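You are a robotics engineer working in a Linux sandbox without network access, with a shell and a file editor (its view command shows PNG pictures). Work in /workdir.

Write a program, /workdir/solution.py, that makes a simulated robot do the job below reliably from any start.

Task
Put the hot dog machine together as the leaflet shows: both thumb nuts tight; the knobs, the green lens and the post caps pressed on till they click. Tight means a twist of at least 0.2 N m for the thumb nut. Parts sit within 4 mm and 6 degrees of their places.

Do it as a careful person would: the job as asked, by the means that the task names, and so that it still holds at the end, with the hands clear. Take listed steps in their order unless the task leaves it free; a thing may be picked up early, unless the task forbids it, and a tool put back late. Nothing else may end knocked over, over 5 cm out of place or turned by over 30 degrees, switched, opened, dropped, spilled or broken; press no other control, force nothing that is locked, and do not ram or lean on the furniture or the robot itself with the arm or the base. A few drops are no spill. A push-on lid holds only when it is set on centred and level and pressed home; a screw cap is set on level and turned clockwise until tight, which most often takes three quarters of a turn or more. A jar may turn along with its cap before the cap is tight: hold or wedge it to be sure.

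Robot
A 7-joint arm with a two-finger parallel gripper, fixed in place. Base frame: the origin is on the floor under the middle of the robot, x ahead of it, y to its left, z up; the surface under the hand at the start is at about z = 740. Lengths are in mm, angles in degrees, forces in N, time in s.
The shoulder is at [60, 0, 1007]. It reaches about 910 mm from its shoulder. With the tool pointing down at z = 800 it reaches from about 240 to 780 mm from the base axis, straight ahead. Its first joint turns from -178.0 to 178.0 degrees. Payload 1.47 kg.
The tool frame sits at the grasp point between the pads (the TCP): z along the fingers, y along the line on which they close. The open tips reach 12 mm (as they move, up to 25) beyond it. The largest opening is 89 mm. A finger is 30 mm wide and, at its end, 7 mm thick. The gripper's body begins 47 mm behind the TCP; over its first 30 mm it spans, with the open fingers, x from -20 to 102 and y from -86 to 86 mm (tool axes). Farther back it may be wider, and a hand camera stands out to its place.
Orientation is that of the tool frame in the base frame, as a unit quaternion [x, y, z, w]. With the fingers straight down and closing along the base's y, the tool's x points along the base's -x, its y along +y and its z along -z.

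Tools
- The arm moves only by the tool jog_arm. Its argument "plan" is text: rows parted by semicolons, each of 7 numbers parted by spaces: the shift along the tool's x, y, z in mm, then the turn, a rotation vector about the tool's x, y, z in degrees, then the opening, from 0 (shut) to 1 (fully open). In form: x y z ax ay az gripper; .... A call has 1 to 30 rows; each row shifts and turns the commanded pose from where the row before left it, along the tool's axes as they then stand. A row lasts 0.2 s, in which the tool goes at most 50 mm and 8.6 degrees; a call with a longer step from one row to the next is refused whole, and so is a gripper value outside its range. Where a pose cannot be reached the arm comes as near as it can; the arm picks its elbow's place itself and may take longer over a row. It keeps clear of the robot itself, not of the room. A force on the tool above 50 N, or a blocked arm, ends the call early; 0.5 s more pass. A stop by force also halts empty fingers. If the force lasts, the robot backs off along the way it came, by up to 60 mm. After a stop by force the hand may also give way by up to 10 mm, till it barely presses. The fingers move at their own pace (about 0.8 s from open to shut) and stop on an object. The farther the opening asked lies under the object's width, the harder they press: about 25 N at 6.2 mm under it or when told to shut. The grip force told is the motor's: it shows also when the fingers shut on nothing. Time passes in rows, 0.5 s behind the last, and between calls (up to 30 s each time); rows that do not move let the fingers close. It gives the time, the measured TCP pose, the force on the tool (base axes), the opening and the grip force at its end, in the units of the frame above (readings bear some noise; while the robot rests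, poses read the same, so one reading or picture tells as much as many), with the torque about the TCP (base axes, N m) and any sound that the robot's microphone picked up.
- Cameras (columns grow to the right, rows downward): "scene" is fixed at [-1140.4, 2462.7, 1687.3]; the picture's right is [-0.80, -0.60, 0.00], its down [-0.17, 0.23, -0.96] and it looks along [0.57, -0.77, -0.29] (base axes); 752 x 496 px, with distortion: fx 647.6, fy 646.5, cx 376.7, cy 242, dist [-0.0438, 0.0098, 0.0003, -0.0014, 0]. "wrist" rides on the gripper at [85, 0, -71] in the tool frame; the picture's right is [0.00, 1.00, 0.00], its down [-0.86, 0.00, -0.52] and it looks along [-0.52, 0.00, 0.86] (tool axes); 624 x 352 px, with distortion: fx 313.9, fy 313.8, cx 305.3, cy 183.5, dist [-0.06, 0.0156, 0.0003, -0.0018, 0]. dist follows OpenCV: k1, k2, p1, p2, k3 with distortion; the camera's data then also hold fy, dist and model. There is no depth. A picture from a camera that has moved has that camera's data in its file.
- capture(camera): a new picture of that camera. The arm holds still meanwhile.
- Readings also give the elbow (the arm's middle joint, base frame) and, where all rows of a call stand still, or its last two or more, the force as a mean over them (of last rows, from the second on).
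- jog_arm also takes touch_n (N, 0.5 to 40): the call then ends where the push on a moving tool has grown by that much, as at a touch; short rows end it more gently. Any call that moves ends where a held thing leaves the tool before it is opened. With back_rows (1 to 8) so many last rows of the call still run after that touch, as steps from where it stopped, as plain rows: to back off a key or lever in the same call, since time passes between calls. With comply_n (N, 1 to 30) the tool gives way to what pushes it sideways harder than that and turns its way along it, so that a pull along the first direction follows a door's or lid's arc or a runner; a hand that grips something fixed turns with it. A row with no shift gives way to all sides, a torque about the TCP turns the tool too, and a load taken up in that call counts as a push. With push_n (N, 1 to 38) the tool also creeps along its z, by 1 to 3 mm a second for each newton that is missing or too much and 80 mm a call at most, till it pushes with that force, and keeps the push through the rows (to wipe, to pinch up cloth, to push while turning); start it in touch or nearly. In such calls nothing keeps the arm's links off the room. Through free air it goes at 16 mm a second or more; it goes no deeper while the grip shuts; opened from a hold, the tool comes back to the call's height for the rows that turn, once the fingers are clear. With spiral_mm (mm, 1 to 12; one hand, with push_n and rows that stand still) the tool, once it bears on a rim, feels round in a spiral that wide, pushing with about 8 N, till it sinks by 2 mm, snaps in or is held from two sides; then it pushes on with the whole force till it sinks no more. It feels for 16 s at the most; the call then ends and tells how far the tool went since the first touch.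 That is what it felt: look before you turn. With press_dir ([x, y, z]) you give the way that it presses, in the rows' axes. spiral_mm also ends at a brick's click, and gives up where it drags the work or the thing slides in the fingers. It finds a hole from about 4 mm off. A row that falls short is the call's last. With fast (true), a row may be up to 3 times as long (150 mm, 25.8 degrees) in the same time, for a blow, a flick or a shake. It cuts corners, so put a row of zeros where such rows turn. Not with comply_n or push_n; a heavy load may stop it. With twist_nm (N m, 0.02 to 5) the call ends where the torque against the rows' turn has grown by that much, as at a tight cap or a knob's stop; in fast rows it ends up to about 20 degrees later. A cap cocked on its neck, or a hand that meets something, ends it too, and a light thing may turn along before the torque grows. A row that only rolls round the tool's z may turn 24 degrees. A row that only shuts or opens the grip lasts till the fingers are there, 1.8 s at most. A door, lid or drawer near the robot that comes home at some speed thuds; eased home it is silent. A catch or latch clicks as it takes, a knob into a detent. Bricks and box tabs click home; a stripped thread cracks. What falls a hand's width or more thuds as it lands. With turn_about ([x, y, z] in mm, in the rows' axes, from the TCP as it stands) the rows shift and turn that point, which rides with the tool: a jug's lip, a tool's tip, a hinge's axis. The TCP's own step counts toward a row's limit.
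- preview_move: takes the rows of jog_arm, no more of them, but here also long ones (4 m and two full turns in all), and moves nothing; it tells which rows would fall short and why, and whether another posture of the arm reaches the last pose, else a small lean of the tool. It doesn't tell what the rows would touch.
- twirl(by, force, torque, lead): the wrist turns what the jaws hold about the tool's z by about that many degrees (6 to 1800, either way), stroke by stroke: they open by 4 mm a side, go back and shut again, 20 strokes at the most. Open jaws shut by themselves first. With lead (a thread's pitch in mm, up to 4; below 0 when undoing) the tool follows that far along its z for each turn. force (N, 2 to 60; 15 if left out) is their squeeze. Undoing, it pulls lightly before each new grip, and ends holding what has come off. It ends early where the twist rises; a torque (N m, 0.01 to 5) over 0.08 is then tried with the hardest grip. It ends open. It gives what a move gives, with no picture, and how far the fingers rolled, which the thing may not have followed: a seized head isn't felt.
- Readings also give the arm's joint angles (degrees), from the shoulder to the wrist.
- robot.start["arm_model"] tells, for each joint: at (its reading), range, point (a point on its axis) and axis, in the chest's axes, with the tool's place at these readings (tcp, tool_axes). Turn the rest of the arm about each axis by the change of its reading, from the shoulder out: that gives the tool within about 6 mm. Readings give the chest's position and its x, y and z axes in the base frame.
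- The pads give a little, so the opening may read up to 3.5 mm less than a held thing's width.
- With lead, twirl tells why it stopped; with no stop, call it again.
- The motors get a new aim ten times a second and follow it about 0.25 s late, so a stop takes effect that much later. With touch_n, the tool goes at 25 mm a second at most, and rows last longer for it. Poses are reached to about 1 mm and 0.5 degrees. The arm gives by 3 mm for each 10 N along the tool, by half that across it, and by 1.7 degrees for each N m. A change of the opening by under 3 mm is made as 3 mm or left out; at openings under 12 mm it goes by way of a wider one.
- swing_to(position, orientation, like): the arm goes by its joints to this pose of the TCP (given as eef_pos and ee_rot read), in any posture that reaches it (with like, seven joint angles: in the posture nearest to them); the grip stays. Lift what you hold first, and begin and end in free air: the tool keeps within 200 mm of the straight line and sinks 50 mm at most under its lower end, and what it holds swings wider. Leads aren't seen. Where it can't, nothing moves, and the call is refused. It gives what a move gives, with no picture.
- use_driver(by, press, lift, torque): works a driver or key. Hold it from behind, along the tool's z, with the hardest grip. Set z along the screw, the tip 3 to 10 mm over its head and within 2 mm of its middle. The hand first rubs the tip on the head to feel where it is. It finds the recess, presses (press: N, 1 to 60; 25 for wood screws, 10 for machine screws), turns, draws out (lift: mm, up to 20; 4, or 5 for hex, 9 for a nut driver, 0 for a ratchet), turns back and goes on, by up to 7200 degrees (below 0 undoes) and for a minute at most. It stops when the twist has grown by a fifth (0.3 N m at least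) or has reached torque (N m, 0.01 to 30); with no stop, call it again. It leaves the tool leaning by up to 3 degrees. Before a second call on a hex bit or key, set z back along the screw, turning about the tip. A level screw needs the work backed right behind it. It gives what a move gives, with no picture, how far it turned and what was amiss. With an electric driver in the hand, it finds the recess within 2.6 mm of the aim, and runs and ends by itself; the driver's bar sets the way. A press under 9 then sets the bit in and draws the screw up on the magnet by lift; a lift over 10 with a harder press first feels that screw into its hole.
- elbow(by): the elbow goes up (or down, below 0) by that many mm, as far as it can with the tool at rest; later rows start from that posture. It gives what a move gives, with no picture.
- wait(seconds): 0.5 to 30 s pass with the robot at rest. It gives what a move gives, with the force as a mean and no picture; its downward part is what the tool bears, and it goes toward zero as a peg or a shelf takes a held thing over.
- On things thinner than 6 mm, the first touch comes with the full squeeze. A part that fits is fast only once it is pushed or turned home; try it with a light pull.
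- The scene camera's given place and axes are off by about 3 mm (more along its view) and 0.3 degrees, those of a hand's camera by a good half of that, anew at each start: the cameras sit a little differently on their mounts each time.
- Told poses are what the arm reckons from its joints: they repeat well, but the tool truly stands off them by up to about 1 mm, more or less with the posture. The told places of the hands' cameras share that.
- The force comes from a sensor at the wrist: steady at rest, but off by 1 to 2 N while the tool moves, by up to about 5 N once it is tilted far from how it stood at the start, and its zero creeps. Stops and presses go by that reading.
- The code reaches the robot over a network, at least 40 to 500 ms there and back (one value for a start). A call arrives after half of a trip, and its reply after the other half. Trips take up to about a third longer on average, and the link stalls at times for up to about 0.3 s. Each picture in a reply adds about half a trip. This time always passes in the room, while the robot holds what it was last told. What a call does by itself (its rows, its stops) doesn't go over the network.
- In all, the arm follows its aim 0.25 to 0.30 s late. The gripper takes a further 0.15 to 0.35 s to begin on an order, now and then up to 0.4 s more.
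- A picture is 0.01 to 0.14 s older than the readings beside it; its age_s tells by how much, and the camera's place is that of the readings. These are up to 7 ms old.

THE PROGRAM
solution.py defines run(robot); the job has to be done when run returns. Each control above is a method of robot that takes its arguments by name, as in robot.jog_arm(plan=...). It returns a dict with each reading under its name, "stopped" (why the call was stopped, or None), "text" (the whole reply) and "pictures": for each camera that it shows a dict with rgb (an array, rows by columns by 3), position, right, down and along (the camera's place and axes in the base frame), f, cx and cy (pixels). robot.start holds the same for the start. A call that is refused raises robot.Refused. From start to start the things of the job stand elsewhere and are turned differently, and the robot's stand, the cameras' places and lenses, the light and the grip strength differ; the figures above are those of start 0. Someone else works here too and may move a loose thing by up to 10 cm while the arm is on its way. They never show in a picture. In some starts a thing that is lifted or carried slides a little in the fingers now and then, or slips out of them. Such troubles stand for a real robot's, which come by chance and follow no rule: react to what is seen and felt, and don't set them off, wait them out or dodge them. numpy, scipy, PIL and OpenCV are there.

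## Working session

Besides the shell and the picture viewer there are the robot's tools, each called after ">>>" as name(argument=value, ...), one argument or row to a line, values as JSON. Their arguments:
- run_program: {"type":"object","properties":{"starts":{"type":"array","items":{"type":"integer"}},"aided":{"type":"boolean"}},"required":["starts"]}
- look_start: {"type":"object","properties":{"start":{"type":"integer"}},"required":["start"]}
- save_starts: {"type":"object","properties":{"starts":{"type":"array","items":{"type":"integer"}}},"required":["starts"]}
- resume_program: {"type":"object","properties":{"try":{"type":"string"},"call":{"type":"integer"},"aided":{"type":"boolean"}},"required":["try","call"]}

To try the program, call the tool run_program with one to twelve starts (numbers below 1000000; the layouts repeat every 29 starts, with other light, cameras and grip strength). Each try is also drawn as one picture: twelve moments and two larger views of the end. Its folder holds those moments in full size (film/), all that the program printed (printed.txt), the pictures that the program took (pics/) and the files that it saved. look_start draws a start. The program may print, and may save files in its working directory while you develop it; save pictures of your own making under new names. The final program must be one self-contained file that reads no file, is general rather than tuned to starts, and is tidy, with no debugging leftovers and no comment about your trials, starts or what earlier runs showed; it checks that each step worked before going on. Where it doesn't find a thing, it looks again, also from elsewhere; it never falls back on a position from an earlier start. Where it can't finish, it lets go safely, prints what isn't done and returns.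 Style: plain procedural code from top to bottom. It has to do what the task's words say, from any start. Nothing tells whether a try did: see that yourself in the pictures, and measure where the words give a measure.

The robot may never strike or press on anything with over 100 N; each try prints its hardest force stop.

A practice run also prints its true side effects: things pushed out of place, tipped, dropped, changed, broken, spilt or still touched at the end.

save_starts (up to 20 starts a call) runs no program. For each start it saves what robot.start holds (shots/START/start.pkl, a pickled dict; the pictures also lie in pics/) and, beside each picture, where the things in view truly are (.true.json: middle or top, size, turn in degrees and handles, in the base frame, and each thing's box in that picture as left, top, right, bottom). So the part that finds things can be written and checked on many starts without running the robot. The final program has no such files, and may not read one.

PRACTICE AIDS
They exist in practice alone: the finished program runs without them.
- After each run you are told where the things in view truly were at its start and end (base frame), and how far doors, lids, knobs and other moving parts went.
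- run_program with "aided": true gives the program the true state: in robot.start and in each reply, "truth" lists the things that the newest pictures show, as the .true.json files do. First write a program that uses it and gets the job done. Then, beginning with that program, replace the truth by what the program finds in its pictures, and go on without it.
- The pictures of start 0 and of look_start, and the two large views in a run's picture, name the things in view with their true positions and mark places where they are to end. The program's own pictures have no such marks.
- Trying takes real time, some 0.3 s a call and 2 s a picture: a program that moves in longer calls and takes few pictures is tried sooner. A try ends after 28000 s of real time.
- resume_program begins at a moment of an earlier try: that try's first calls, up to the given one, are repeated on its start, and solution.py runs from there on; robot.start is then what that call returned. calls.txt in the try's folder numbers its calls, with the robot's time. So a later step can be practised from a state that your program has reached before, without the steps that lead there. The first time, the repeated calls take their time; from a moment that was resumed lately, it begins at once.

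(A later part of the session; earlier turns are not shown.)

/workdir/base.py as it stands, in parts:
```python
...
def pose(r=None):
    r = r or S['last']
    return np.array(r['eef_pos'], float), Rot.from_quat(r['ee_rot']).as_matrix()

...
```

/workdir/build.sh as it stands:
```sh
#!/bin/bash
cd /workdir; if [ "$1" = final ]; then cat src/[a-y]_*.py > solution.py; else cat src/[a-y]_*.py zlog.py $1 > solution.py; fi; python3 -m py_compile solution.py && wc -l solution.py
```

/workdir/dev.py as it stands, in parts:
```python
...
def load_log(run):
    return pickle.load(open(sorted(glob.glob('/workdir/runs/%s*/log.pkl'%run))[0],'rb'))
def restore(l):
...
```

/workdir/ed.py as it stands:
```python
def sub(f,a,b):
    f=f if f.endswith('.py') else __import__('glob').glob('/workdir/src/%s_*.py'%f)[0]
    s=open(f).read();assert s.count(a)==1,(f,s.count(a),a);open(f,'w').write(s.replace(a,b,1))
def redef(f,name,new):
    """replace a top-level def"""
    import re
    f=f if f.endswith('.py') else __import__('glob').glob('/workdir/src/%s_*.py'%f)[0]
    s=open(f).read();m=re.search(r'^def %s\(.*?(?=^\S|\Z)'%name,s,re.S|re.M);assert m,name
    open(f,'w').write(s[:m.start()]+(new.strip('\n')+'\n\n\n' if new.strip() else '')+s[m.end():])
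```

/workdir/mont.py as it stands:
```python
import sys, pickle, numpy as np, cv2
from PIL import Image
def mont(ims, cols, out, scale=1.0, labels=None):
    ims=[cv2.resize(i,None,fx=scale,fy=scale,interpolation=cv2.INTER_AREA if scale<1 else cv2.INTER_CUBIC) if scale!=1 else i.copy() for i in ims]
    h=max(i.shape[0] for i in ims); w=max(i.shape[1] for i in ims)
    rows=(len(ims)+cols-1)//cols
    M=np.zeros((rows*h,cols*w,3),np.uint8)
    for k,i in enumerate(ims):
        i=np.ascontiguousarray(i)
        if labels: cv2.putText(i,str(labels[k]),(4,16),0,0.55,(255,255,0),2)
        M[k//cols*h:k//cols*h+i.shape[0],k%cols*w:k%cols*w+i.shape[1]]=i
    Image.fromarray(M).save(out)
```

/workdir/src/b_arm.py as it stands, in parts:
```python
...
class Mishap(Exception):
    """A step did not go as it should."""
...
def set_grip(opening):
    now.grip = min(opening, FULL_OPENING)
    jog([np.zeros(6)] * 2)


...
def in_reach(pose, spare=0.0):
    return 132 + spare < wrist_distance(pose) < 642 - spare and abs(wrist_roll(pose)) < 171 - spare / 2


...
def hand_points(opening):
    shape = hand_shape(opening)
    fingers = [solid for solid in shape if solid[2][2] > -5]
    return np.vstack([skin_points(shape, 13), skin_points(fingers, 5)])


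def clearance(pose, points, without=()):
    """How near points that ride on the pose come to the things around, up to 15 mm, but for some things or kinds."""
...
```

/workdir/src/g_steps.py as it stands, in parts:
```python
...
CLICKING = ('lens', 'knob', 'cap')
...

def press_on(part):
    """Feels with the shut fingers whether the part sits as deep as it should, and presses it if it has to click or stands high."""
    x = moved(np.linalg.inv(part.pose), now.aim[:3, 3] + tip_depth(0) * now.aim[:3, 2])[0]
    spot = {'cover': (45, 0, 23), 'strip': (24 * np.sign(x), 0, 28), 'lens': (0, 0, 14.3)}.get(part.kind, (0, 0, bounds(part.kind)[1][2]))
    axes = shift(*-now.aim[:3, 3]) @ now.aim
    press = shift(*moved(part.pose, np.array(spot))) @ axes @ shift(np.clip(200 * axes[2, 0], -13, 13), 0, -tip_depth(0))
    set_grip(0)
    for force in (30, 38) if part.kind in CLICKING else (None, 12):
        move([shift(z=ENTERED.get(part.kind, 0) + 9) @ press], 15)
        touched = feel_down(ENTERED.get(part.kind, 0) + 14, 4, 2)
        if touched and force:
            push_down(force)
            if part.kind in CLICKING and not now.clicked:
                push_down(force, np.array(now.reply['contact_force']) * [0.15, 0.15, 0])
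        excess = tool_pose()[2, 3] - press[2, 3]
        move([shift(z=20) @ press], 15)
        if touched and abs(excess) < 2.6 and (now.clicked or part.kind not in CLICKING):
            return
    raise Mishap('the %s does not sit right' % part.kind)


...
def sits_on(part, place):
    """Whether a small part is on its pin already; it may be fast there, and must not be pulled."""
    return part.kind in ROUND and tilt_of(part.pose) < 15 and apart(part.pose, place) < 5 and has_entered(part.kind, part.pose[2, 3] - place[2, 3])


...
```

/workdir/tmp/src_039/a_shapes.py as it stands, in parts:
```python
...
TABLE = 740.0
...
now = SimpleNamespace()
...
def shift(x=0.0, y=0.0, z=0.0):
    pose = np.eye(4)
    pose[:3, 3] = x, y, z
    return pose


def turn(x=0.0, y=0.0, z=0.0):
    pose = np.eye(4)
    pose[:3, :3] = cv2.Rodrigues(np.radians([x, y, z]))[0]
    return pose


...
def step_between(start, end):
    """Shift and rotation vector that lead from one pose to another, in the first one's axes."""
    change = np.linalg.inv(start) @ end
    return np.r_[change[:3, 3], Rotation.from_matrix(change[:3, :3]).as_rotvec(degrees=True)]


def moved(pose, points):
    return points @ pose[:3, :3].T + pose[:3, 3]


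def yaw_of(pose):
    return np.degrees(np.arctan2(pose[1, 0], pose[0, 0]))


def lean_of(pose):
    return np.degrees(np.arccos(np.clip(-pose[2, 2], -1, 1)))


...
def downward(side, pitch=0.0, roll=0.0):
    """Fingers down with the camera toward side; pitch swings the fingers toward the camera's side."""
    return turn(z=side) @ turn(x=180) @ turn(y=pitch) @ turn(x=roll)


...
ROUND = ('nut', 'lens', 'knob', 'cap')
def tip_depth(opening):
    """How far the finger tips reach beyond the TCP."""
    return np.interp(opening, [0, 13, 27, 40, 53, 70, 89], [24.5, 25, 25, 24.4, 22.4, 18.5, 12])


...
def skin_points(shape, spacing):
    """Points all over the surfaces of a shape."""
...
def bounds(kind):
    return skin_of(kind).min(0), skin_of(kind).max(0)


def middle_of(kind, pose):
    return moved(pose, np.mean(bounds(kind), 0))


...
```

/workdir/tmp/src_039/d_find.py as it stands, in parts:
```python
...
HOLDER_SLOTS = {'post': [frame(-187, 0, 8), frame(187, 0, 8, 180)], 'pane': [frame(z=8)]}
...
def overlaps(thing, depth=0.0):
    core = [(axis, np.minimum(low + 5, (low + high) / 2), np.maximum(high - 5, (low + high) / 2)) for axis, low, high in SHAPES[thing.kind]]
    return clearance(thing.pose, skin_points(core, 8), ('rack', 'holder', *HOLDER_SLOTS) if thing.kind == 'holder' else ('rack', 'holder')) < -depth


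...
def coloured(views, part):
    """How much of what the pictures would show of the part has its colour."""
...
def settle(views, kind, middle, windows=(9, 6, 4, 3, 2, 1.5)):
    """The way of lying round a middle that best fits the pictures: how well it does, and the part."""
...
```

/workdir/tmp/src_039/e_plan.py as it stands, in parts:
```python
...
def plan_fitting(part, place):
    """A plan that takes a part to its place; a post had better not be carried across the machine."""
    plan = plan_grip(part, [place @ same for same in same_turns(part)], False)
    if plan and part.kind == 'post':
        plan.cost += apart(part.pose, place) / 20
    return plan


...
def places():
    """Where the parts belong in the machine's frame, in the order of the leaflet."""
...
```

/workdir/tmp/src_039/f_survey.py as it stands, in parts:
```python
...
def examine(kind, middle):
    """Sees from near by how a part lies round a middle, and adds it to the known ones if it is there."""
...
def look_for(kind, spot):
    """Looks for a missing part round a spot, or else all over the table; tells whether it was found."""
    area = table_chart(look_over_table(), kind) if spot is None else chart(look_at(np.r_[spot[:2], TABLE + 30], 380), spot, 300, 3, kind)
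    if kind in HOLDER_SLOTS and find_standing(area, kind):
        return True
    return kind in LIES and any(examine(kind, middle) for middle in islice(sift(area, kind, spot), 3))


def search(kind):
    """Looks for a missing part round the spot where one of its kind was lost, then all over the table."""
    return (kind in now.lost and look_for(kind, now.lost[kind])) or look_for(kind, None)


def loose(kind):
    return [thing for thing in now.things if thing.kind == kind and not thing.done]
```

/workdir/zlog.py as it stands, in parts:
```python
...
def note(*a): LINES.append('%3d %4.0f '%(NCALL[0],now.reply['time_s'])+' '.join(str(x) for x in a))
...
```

View /workdir/tmp/a.png

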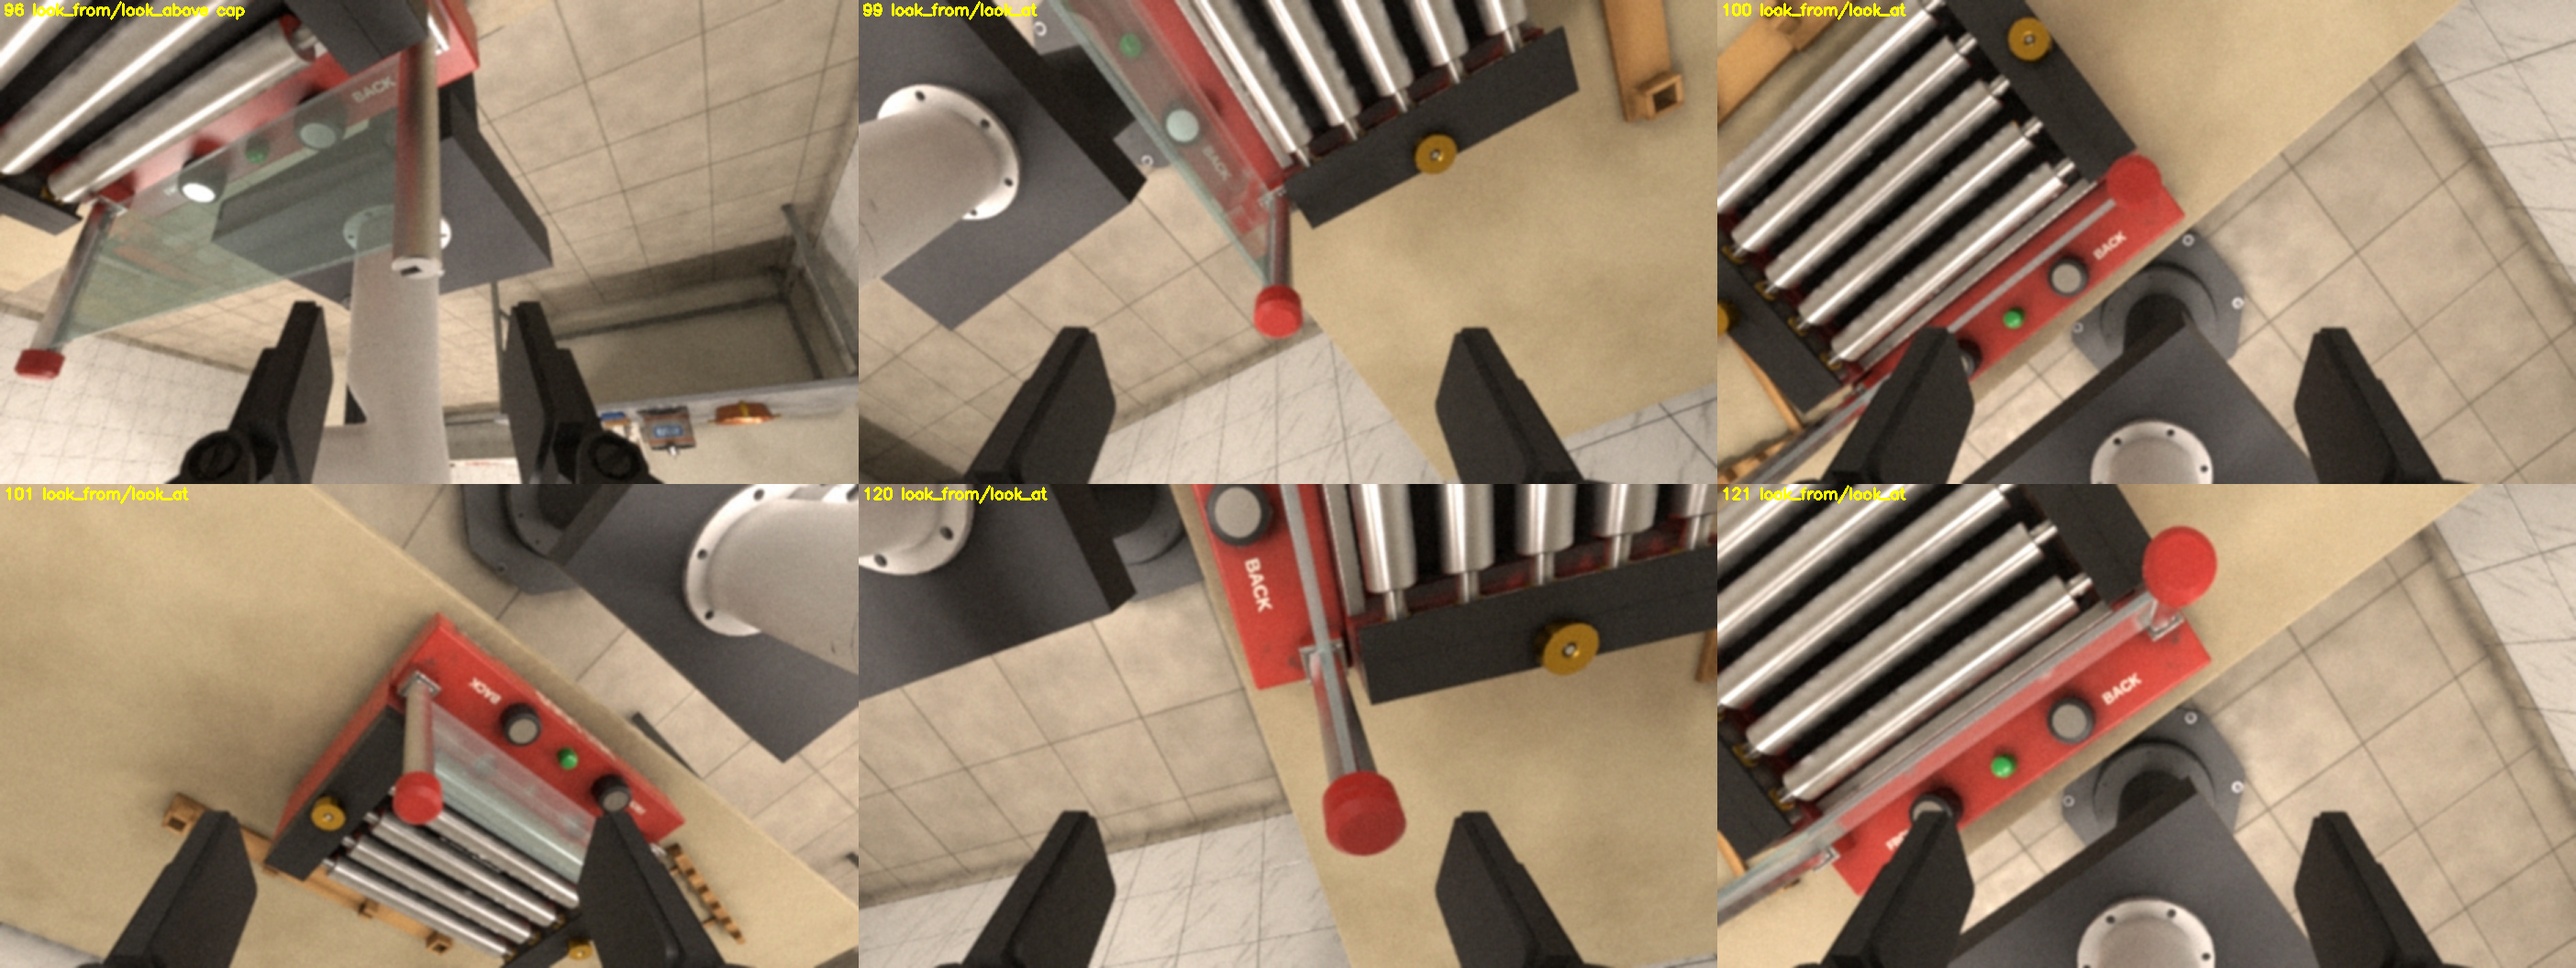

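```bash
cd /workdir && export OMP_NUM_THREADS=1 && python3 - <<'E'
from ed import *
sub('d',"""    return clearance(thing.pose, skin_points(core, 8), ('rack', 'holder', *HOLDER_SLOTS) if thing.kind == 'holder' else ('rack', 'holder')) < -depth
""","""    nested = {'holder': ('post', 'pane'), 'cap': ('post',)}.get(thing.kind, ())
    return clearance(thing.pose, skin_points(core, 8), ('rack', 'holder', *nested)) < -depth
""")
redef('f','search','''def search(kind):
    """Looks for a missing part at the spot where one of its kind was lost, then round it, then all over the table."""
    spot = now.lost.get(kind)
    if spot is not None and kind in ROUND and spot[2] > TABLE + 50 and examine(kind, shift(*spot)):
        return True
    return (spot is not None and look_for(kind, spot)) or look_for(kind, None)
''')
sub('g','''def press_on(part):
    """Feels with the shut fingers whether the part sits as deep as it should, and presses it if it has to click or stands high."""
    x = moved(np.linalg.inv(part.pose), now.aim[:3, 3] + tip_depth(0) * now.aim[:3, 2])[0]
    spot = {'cover': (45, 0, 23), 'strip': (24 * np.sign(x), 0, 28), 'lens': (0, 0, 14.3)}.get(part.kind, (0, 0, bounds(part.kind)[1][2]))
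    axes = shift(*-now.aim[:3, 3]) @ now.aim
    press = shift(*moved(part.pose, np.array(spot))) @ axes @ shift(np.clip(200 * axes[2, 0], -13, 13), 0, -tip_depth(0))
    set_grip(0)
''','''def pressing_pose(part):
    """Where the shut finger tips rest on top of the part; for a click, the hand stands as upright as it can there."""
    x = moved(np.linalg.inv(part.pose), now.aim[:3, 3] + tip_depth(0) * now.aim[:3, 2])[0]
    spot = {'cover': (45, 0, 23), 'strip': (24 * np.sign(x), 0, 28), 'lens': (0, 0, 14.3)}.get(part.kind, (0, 0, bounds(part.kind)[1][2]))
    upright = downward(yaw_of(now.aim))
    for share in (0, 0.5, 1) if part.kind in CLICKING else (1,):
        axes = upright @ turn(*share * step_between(upright, now.aim)[3:])
        press = shift(*moved(part.pose, np.array(spot))) @ axes @ shift(np.clip(200 * axes[2, 0], -13, 13), 0, -tip_depth(0))
        if in_reach(press, 8) and clearance(press, hand_points(0), [part]) > 2:
            break
    return press


def press_on(part):
    """Feels with the shut fingers whether the part sits as deep as it should, and presses it if it has to click or stands high."""
    press = pressing_pose(part)
    set_grip(0)
''')
E
./build.sh && cat > t66.py <<'E'
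from dev import *
L=load_log('039_start164')
for a in (99,120,150):
    vs=[restore(l) for l in L[a:a+3]]
    place=now.machine.pose@places()[-1][1];p2=now.machine.pose@places()[-2][1]
    place=min((place,p2),key=lambda p:p[1,3])
    q,part=settle(vs,'cap',shift(*middle_of('cap',place)))
    print(a,q,part and (step_between(place,part.pose).round(1),sits_on(part,place),coloured(vs,part)))
pl=plan_fitting(part,place);print(pl.cost,lean_of(pl.place@pl.hand))
E
python3 t66.py; cat res2.py
```

```text
1740 solution.py
99 0.6856287425149701 (array([ 0.2,  0.6,  2.8, -1.4, -1.4, 92. ]), np.True_, np.float32(0.8315789))
120 0.546448087431694 (array([-0.1,  0.7,  2.6,  0.2, -0.4, 87.3]), np.True_, np.float32(1.0))
150 0.799410029498525 (array([ 0. ,  0.6,  2.7, -0.3, -1.1, 91.8]), np.True_, np.float32(0.98067474))
13.560731003165554 8.537736462515939e-07
"""python3 res2.py 'dict(post=2)' stopkind RUN:CALL ... : a build that resumes from any of these moments, with forced drops"""
import sys,pickle,glob,os,numpy as np
T=lambda a:None if a is None else np.round(a,6).tolist()
S=[]
for rc in sys.argv[3:]:
    run,call=rc.split(':');call=int(call)
    L=pickle.load(open(glob.glob('/workdir/runs/%s/log.pkl'%run)[0],'rb'));l=[x for x in L if x['call']==call][0]
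    first=[x for x in L if x['tag'].endswith('tray')][0]
    S.append(dict(call=call,tool=T(l['tool']),mount=T(l['mount']),colour=T(l['colour']),patch=T(l['patch']),grip=float(l['grip']),
        things=[(k,T(p),d,s) for (k,p,h,d),s in zip(l['things'],l['square'])],first=[(k,T(p)) for k,p,h,d in first['things']]))
open('/workdir/tmp/res_extra.py','w').write('''
import random
STATES=%r
DROP=dict(left=%s,rng=random.Random());STOP=%r
def survey():
    s=min(STATES,key=lambda s:np.abs(np.array(s['tool'])-tool_pose()).sum());NCALL[0]=s['call']
    now.mount=np.array(s['mount']);now.table_colour=np.array(s['colour']);now.free_patch=np.array(s['patch']);now.grip=s['grip']
    now.things=[SimpleNamespace(**dict(vars(new_thing(k,np.array(p),q)),done=d)) for k,p,d,q in s['things']]
    for t in now.things:
        if t.kind=='leaflet' and int(%r)<32: t.pose=t.pose@shift(-6,4.5)
    now.machine=[t for t in now.things if t.kind=='machine'][0];p=now.machine.pose
    now.ahead=bearing(p[:3,3])+(yaw_of(p)-bearing(p[:3,3]))%%180-90
    now.outline=cv2.convexHull(np.vstack([moved(np.array(p),skin_of(k))[:,:2] for k,p in s['first'][1:]]).astype(np.float32))
    return True
class Enough(BaseException): pass
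_do=do_step;SEEN=set()
def do_step(kind,place):
    if any(t.kind==kind and t.done and apart(t.pose,place)<12 for t in now.things): return True
    if kind==STOP: raise Lost('enough')
    key=(kind,round(place[0,3]),round(place[1,3]))
    if key not in SEEN: SEEN.add(key);DROP['armed']=DROP['left'].get(kind,0)
    return _do(kind,place)
_tv=take_view
def take_view():
    if len(LOG)>=%d: raise Enough()
    return _tv()
_run2=run
def run(robot):
    try: _run2(robot)
    except Enough: print('CAP')
_move=move
def move(poses,stride=45.0):
    if now.held and stride==24 and len(poses)>6 and _who(3) in('lower_into','lower_pane') and DROP.get('armed',0)>0:
        DROP['armed']-=1
        n=DROP['rng'].randint(1,len(poses)-4);_move(poses[:n],stride)
        note('@@ DROP',now.held.kind,'step %%d/%%d'%%(n,len(poses)),(tool_pose()@now.grasp)[:3,3].round())
        now.grip=now.width+10;follow(poses[n:n+3],stride);follow([shift(z=20)@now.aim]);now.width=-50;set_grip(0)
        raise Mishap('forced drop')
    _move(poses,stride)
'''%(S,sys.argv[1],sys.argv[2],sys.argv[3][:3],int(os.environ.get('CAP',70))))
os.system('cd /workdir && ./build.sh tmp/res_extra.py')
```

```bash
cd /workdir && export OMP_NUM_THREADS=1 && CAP=30 python3 res2.py 'dict()' none 039_start164:699 && cat >> tmp/res_extra.py <<'E'
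_sv=survey
def survey():
    _sv();pl=min((now.machine.pose@p for k,p in places()[-2:]),key=lambda p:p[1,3]);now.lost['cap']=middle_of('cap',pl);return True
E
./build.sh tmp/res_extra.py
```

```text
1779 solution.py
1782 solution.py
```

>>> resume_program(
  try="039_start164",
  call=699,
  aided=true,
)

```text
start 164: the program ran to its end; ended at 2162 s after 89 calls; force stops 1, the hardest at 62 N; side effects: none; picture: runs/040_start164/film.png
truly, at the start (base frame, mm): hot dog machine middle [387.0, -37.0, 800.0], turned -92.0 degrees; grease tray middle [432.0, -321.0, 753.0], turned 1.0 degrees; steel roller middle [516.0, 423.0, 752.0], turned -178.0 degrees; steel roller middle [421.0, 352.0, 764.0], turned -14.0 degrees; steel roller middle [410.0, 309.0, 764.0], turned -14.0 degrees; steel roller middle [399.0, 264.0, 764.0], turned -14.0 degrees; steel roller middle [389.0, 221.0, 764.0], turned -14.0 degrees; bearing strip middle [378.0, 555.0, 754.0], turned -108.0 degrees; bearing cover middle [422.0, -462.0, 751.0], turned 96.0 degrees; guard post middle [618.0, 79.0, 823.0], turned 88.0 degrees; bearing strip middle [452.0, 485.0, 754.0], turned -82.0 degrees; bearing cover middle [326.0, -619.0, 751.0], turned -19.0 degrees; guard post middle [606.0, -294.0, 823.0], turned -92.0 degrees; guard pane middle [614.0, -108.0, 804.0], turned -92.0 degrees; thumb nut middle [679.0, -413.0, 747.0], turned 50.0 degrees; heat knob middle [683.0, -126.0, 750.0], turned 143.0 degrees
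truly, at the end (base frame, mm): hot dog machine middle [387.0, -37.0, 800.0], turned -92.0 degrees; grease tray middle [420.0, -36.0, 803.0], turned -92.0 degrees; steel roller middle [490.0, -41.0, 835.0], turned 88.0 degrees; steel roller middle [454.0, -40.0, 835.0], turned -92.0 degrees; steel roller middle [418.0, -39.0, 835.0], turned -92.0 degrees; steel roller middle [382.0, -37.0, 835.0], turned -92.0 degrees; steel roller middle [347.0, -36.0, 835.0], turned -92.0 degrees; bearing cover middle [414.0, -182.0, 836.0], turned -92.0 degrees; guard post middle [558.0, 76.0, 798.0], turned 5.0 degrees; bearing strip middle [413.0, -174.0, 829.0], turned -92.0 degrees; bearing cover middle [426.0, 105.0, 836.0], turned 88.0 degrees; guard post middle [499.0, -331.0, 817.0], turned -99.0 degrees; guard pane middle [563.0, -145.0, 804.0], turned -104.0 degrees; thumb nut middle [425.0, 112.0, 855.0], turned -76.0 degrees; heat knob middle [725.0, -206.0, 750.0], turned 120.0 degrees; post cap middle [313.0, 113.0, 823.0], turned 44.0 degrees
done 19 calls 785 pics 30 cpu 88
CAP
```

```bash
cd /workdir; cut -c1-200 runs/040_start164/notes.txt | head -30; grep -n -i "force\|stop" runs/040_start164/calls.txt | head
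```

```text
702 1923    REFUSED swing_to it found no way there; nothing moved [-21.  -71.5 -10.2 160.9 -14.8  68.9  13.9] [ 258. -150. 1026.]
705 1928  examine cap [ 300. -182.  944.] v0 False q0.15
710 1946    REFUSED swing_to it found no way there; nothing moved [-19.5 -69.9  -9.9 156.  -14.7  72.2  14.3] [ 258. -150. 1052.]
721 1986   straighten go_to [ 269. -116.  962.] [ 21. -64. -37. 154. -33.  84. -70.] -> [-25.  -2.  -4.  93.  -0.  89.   0.]
725 1995  examine cap [274. -99. 827.] v6 False q0.37
728 2007   straighten look_round [284. -84. 962.] [-20. -49.  -0. 156.  -0.  72. 105.] -> [ -2.  -2. -18.  92.  -1.  90.   1.]
756 2078  examine cap [ 300. -182.  944.] v18 False q0.23
761 2097    REFUSED swing_to it found no way there; nothing moved [-21.1 -70.1  -9.8 156.2 -13.3  71.8  10.9] [ 257. -151. 1052.]
773 2139  examine cap [272. -96. 825.] v24 False q0.36
776 2151   straighten look_round [282. -81. 960.] [-20. -50.   0. 157.   0.  73. 101.] -> [ -2.  -2. -18.  92.  -1.  90.   0.]
```

```bash
cd /workdir && cat > tmp/skip_press.py <<'E'
_po=press_on;SKIP={'lens':1,'knob':1,'cap':2,'nut':1};LASTP=[None]
def press_on(part):
    key=(part.kind,round(part.pose[1,3]/30))
    if SKIP.get(part.kind,0)>0 and key!=LASTP[0]:
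        SKIP[part.kind]-=1;LASTP[0]=key;raise Mishap('forced: %s not pressed'%part.kind)
    note('  press lean %.0f -> %.0f'%(lean_of(now.aim),lean_of(pressing_pose(part))));_po(part)
E
./build.sh tmp/skip_press.py
```

```text
1746 solution.py
```

>>> run_program(
  starts=[164,145],
  aided=true,
)

```text
start 164: the program ran to its end; ended at 1727 s after 636 calls; force stops 0; side effects: none; picture: runs/041_start164/film.png
truly, at the start (base frame, mm): hot dog machine middle [387.0, -37.0, 800.0], turned -92.0 degrees; grease tray middle [432.0, -321.0, 753.0], turned 1.0 degrees; steel roller middle [516.0, 423.0, 752.0], turned -178.0 degrees; steel roller middle [421.0, 352.0, 764.0], turned -14.0 degrees; steel roller middle [410.0, 309.0, 764.0], turned -14.0 degrees; steel roller middle [399.0, 264.0, 764.0], turned -14.0 degrees; steel roller middle [389.0, 221.0, 764.0], turned -14.0 degrees; bearing strip middle [378.0, 555.0, 754.0], turned -108.0 degrees; bearing cover middle [422.0, -462.0, 751.0], turned 96.0 degrees; guard post middle [618.0, 79.0, 823.0], turned 88.0 degrees; bearing strip middle [452.0, 485.0, 754.0], turned -82.0 degrees; bearing cover middle [326.0, -619.0, 751.0], turned -19.0 degrees; guard post middle [606.0, -294.0, 823.0], turned -92.0 degrees; guard pane middle [614.0, -108.0, 804.0], turned -92.0 degrees; thumb nut middle [679.0, -413.0, 747.0], turned 50.0 degrees; heat knob middle [683.0, -126.0, 750.0], turned 143.0 degrees
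truly, at the end (base frame, mm): hot dog machine middle [387.0, -37.0, 800.0], turned -92.0 degrees; grease tray middle [419.0, -38.0, 803.0], turned -92.0 degrees; steel roller middle [490.0, -41.0, 835.0], turned 88.0 degrees; steel roller middle [454.0, -40.0, 835.0], turned -92.0 degrees; steel roller middle [418.0, -38.0, 835.0], turned -92.0 degrees; steel roller middle [382.0, -38.0, 835.0], turned -92.0 degrees; steel roller middle [346.0, -36.0, 835.0], turned -92.0 degrees; bearing strip middle [424.0, 97.0, 829.0], turned -92.0 degrees; bearing cover middle [414.0, -182.0, 836.0], turned -92.0 degrees; guard post middle [313.0, 114.0, 870.0], turned 88.0 degrees; bearing strip middle [413.0, -174.0, 829.0], turned -92.0 degrees; bearing cover middle [425.0, 105.0, 836.0], turned 88.0 degrees; guard post middle [300.0, -182.0, 870.0], turned -92.0 degrees; guard pane middle [306.0, -34.0, 877.0], turned -92.0 degrees; thumb nut middle [425.0, 112.0, 855.0], turned -80.0 degrees; heat knob middle [284.0, 27.0, 807.0], turned 152.0 degrees
Trouble: forced: nut not pressed
Trouble: forced: lens not pressed
Trouble: forced: knob not pressed
Trouble: forced: cap not pressed
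Trouble: forced: cap not pressed
The hot dog machine is put together.
done 20 calls 631 pics 84 cpu 165

start 145: the program ran to its end; ended at 1964 s after 670 calls; force stops 0; side effects: none; picture: runs/041_start145/film.png
truly, at the start (base frame, mm): hot dog machine middle [375.0, 118.0, 800.0], turned -90.0 degrees; grease tray middle [410.0, -187.0, 753.0], turned -177.0 degrees; steel roller middle [368.0, 511.0, 764.0], turned -1.0 degrees; steel roller middle [367.0, 469.0, 764.0], turned -1.0 degrees; steel roller middle [365.0, 425.0, 764.0], turned -1.0 degrees; steel roller middle [364.0, 379.0, 764.0], turned -1.0 degrees; steel roller middle [363.0, 335.0, 764.0], turned -1.0 degrees; bearing strip middle [413.0, 700.0, 754.0], turned 80.0 degrees; bearing cover middle [404.0, -323.0, 751.0], turned -86.0 degrees; guard post middle [583.0, 334.0, 823.0], turned 96.0 degrees; bearing strip middle [349.0, 600.0, 754.0], turned 88.0 degrees; bearing cover middle [380.0, -388.0, 751.0], turned -90.0 degrees; guard post middle [624.0, -38.0, 823.0], turned -84.0 degrees; guard pane middle [606.0, 148.0, 804.0], turned -84.0 degrees; post cap middle [711.0, 56.0, 748.0], turned -7.0 degrees; heat knob middle [747.0, -130.0, 750.0], turned -63.0 degrees
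truly, at the end (base frame, mm): hot dog machine middle [375.0, 118.0, 800.0], turned -90.0 degrees; grease tray middle [408.0, 120.0, 803.0], turned -90.0 degrees; steel roller middle [443.0, 117.0, 835.0], turned 90.0 degrees; steel roller middle [406.0, 118.0, 835.0], turned 90.0 degrees; steel roller middle [370.0, 118.0, 835.0], turned 90.0 degrees; steel roller middle [334.0, 118.0, 835.0], turned 90.0 degrees; steel roller middle [478.0, 118.0, 835.0], turned 90.0 degrees; bearing strip middle [407.0, -18.0, 829.0], turned 90.0 degrees; bearing cover middle [408.0, 262.0, 836.0], turned 90.0 degrees; guard post middle [295.0, 266.0, 870.0], turned 90.0 degrees; bearing cover middle [408.0, -26.0, 836.0], turned -90.0 degrees; guard post middle [294.0, -30.0, 870.0], turned -90.0 degrees; guard pane middle [295.0, 117.0, 877.0], turned -90.0 degrees; thumb nut middle [408.0, 269.0, 855.0], turned -170.0 degrees; heat knob middle [269.0, 58.0, 807.0], turned 177.0 degrees; post cap middle [294.0, -30.0, 945.0], turned 7.0 degrees
Trouble: the arm was stopped on its way
Trouble: forced: nut not pressed
Trouble: forced: lens not pressed
Trouble: forced: knob not pressed
Trouble: forced: cap not pressed
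Trouble: forced: cap not pressed
The hot dog machine is put together.
done 20 calls 665 pics 92 cpu 183
```

```bash
cd /workdir; for s in 164 145; do echo == $s; awk '/== nut/{p=1} p' runs/041_start$s/notes.txt | grep -E "MISHAP|examine|press lean|snap|excess" | cut -c1-140 | awk '/excess/{printf "  %s:%s",$3,$NF;next} /snap/{printf " SNAP";next} {printf "\n%s",$0}'; echo; done; grep -B6 -A3 "was stopped" runs/041_start145/notes.txt | cut -c1-260
```

```text
== 164

268  768 !! MISHAP forced: nut not pressed tool [424. 112. 905.] open 34.4
280  793  examine nut [425. 112. 855.] v35 True [425. 112. 855.] yaw -2 tilt 2 False q0.65
288  854   press lean 0 -> 0  feel_down:-1.0
331  952  examine nut [ 383. -321.  747.] v43 True [ 383. -321.  747.] yaw -0 tilt 0 True q0.57
364 1178   press lean 0 -> 0  feel_down:-1.0
383 1217 !! MISHAP forced: lens not pressed tool [283. -32. 854.] open 24.4
395 1242  examine lens [281. -33. 800.] v50 True [281. -33. 804.] yaw 3 tilt 1 False q0.76
396 1258   press lean 0 -> 0  feel_down:2.6 SNAP  push_down:1.2
419 1302 !! MISHAP forced: knob not pressed tool [283.  27. 862.] open 41.6
431 1326  examine knob [283.  27. 807.] v55 True [283.  27. 809.] yaw -6 tilt 0 False q1.00
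432 1336   press lean 0 -> 0  feel_down:1.0 SNAP  push_down:-0.3
456 1386   press lean 1 -> 0  feel_down:0.9 SNAP  push_down:-0.3
478 1427   press lean 0 -> 0  feel_down:-0.2
501 1473   press lean 1 -> 1  feel_down:-0.2
547 1552   press lean 0 -> 0  feel_down:-0.4
570 1599 !! MISHAP forced: cap not pressed tool [315. 114. 999.] open 32.8
580 1618  examine cap [313. 114. 944.] v73 True [312. 115. 947.] yaw -6 tilt 1 False q0.79
586 1635   press lean 0 -> 0  feel_down:1.3 SNAP  push_down:-0.2
612 1686 !! MISHAP forced: cap not pressed tool [ 303. -185. 1002.] open 32.8
620 1703  examine cap [ 300. -182.  944.] v80 True [ 300. -182.  947.] yaw 3 tilt 1 False q0.74
625 1718   press lean 0 -> 0  feel_down:1.2 SNAP  push_down:-0.2
== 145

340 1030 !! MISHAP forced: nut not pressed tool [407. 268. 905.] open 34.4
354 1057  examine nut [407. 268. 855.] v51 True [408. 268. 856.] yaw 2 tilt 2 False q0.82
362 1113   press lean 0 -> 0  feel_down:-1.6
402 1354   press lean 0 -> 0  feel_down:-1.3
423 1406 !! MISHAP forced: lens not pressed tool [269. 117. 852.] open 23.9
432 1426  examine lens [269. 118. 800.] v58 True [269. 117. 804.] yaw -3 tilt 2 False q0.79
433 1443   press lean 0 -> 0  feel_down:2.6 SNAP  push_down:1.1
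457 1500 !! MISHAP forced: knob not pressed tool [269. 177. 862.] open 42.0
465 1519  examine knob [269. 178. 807.] v63 True [269. 178. 810.] yaw 5 tilt 0 False q0.94
466 1529   press lean 0 -> 0  feel_down:0.9 SNAP  push_down:-0.3
490 1582   press lean 0 -> 0  feel_down:0.9 SNAP  push_down:-0.5
511 1629   press lean 0 -> 0  feel_down:-0.5
532 1678   press lean 0 -> 0  feel_down:-0.3
576 1760   press lean 0 -> 0  feel_down:-0.4
603 1820 !! MISHAP forced: cap not pressed tool [295. 266. 998.] open 32.8
613 1842  examine cap [295. 266. 944.] v81 True [295. 266. 948.] yaw -1 tilt 1 False q0.82
617 1856   press lean 0 -> 0  feel_down:1.2 SNAP  push_down:-0.2
643 1915 !! MISHAP forced: cap not pressed tool [294. -30. 998.] open 32.8
652 1934  examine cap [293. -31. 944.] v88 True [294. -31. 948.] yaw 9 tilt 1 False q0.85
659 1953   press lean 0 -> 0  feel_down:1.2 SNAP  push_down:-0.1
249  657    feel_down True excess -0.8
250  658 == cover at [ 380. -395.  740.] cost 11.5 open 58 roll 51 4 lean 0 0 fit_part
255  673   fit refit cover v39 [-0.5  0.1  0.   0.   0.  -0. ] q1.00
259  679   fit refit cover v40 [-0.5  0.1  0.   0.   0.   0. ] q1.00
261  684   held 42.0 F [0.4, 0.0, -0.8]
262  684    . jog_arm {} stopped in row 12: the held thing left the tool; the commanded pose is now the measured on  {} F [-0.1, -0.2, 0.1] M [0.02, -0.01, 0.02] open 23.1
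262  687 !! MISHAP the arm was stopped on its way tool [ 367. -240.  808.] open 23.1
267  696   straighten go_to [ 367. -240.  832.] [-81.  -3.  43. 144.   3.  38. -36.] -> [-48.  -2.   9.  93.   0.  90.  -0.]
286  747   straighten go_to [ 335. -212.  912.] [ 18. -56. -54. 160. -65.  56.  56.] -> [-33.  -2.  -4.  93.  -0.  90.   0.]
288  752  examine cover [ 371. -250.  752.] v44 True [ 371. -251.  752.] yaw -10 tilt 0 True q0.99
```

```bash
cd /workdir && cp -r src tmp/src_041 && ./build.sh
```

```text
1740 solution.py
```

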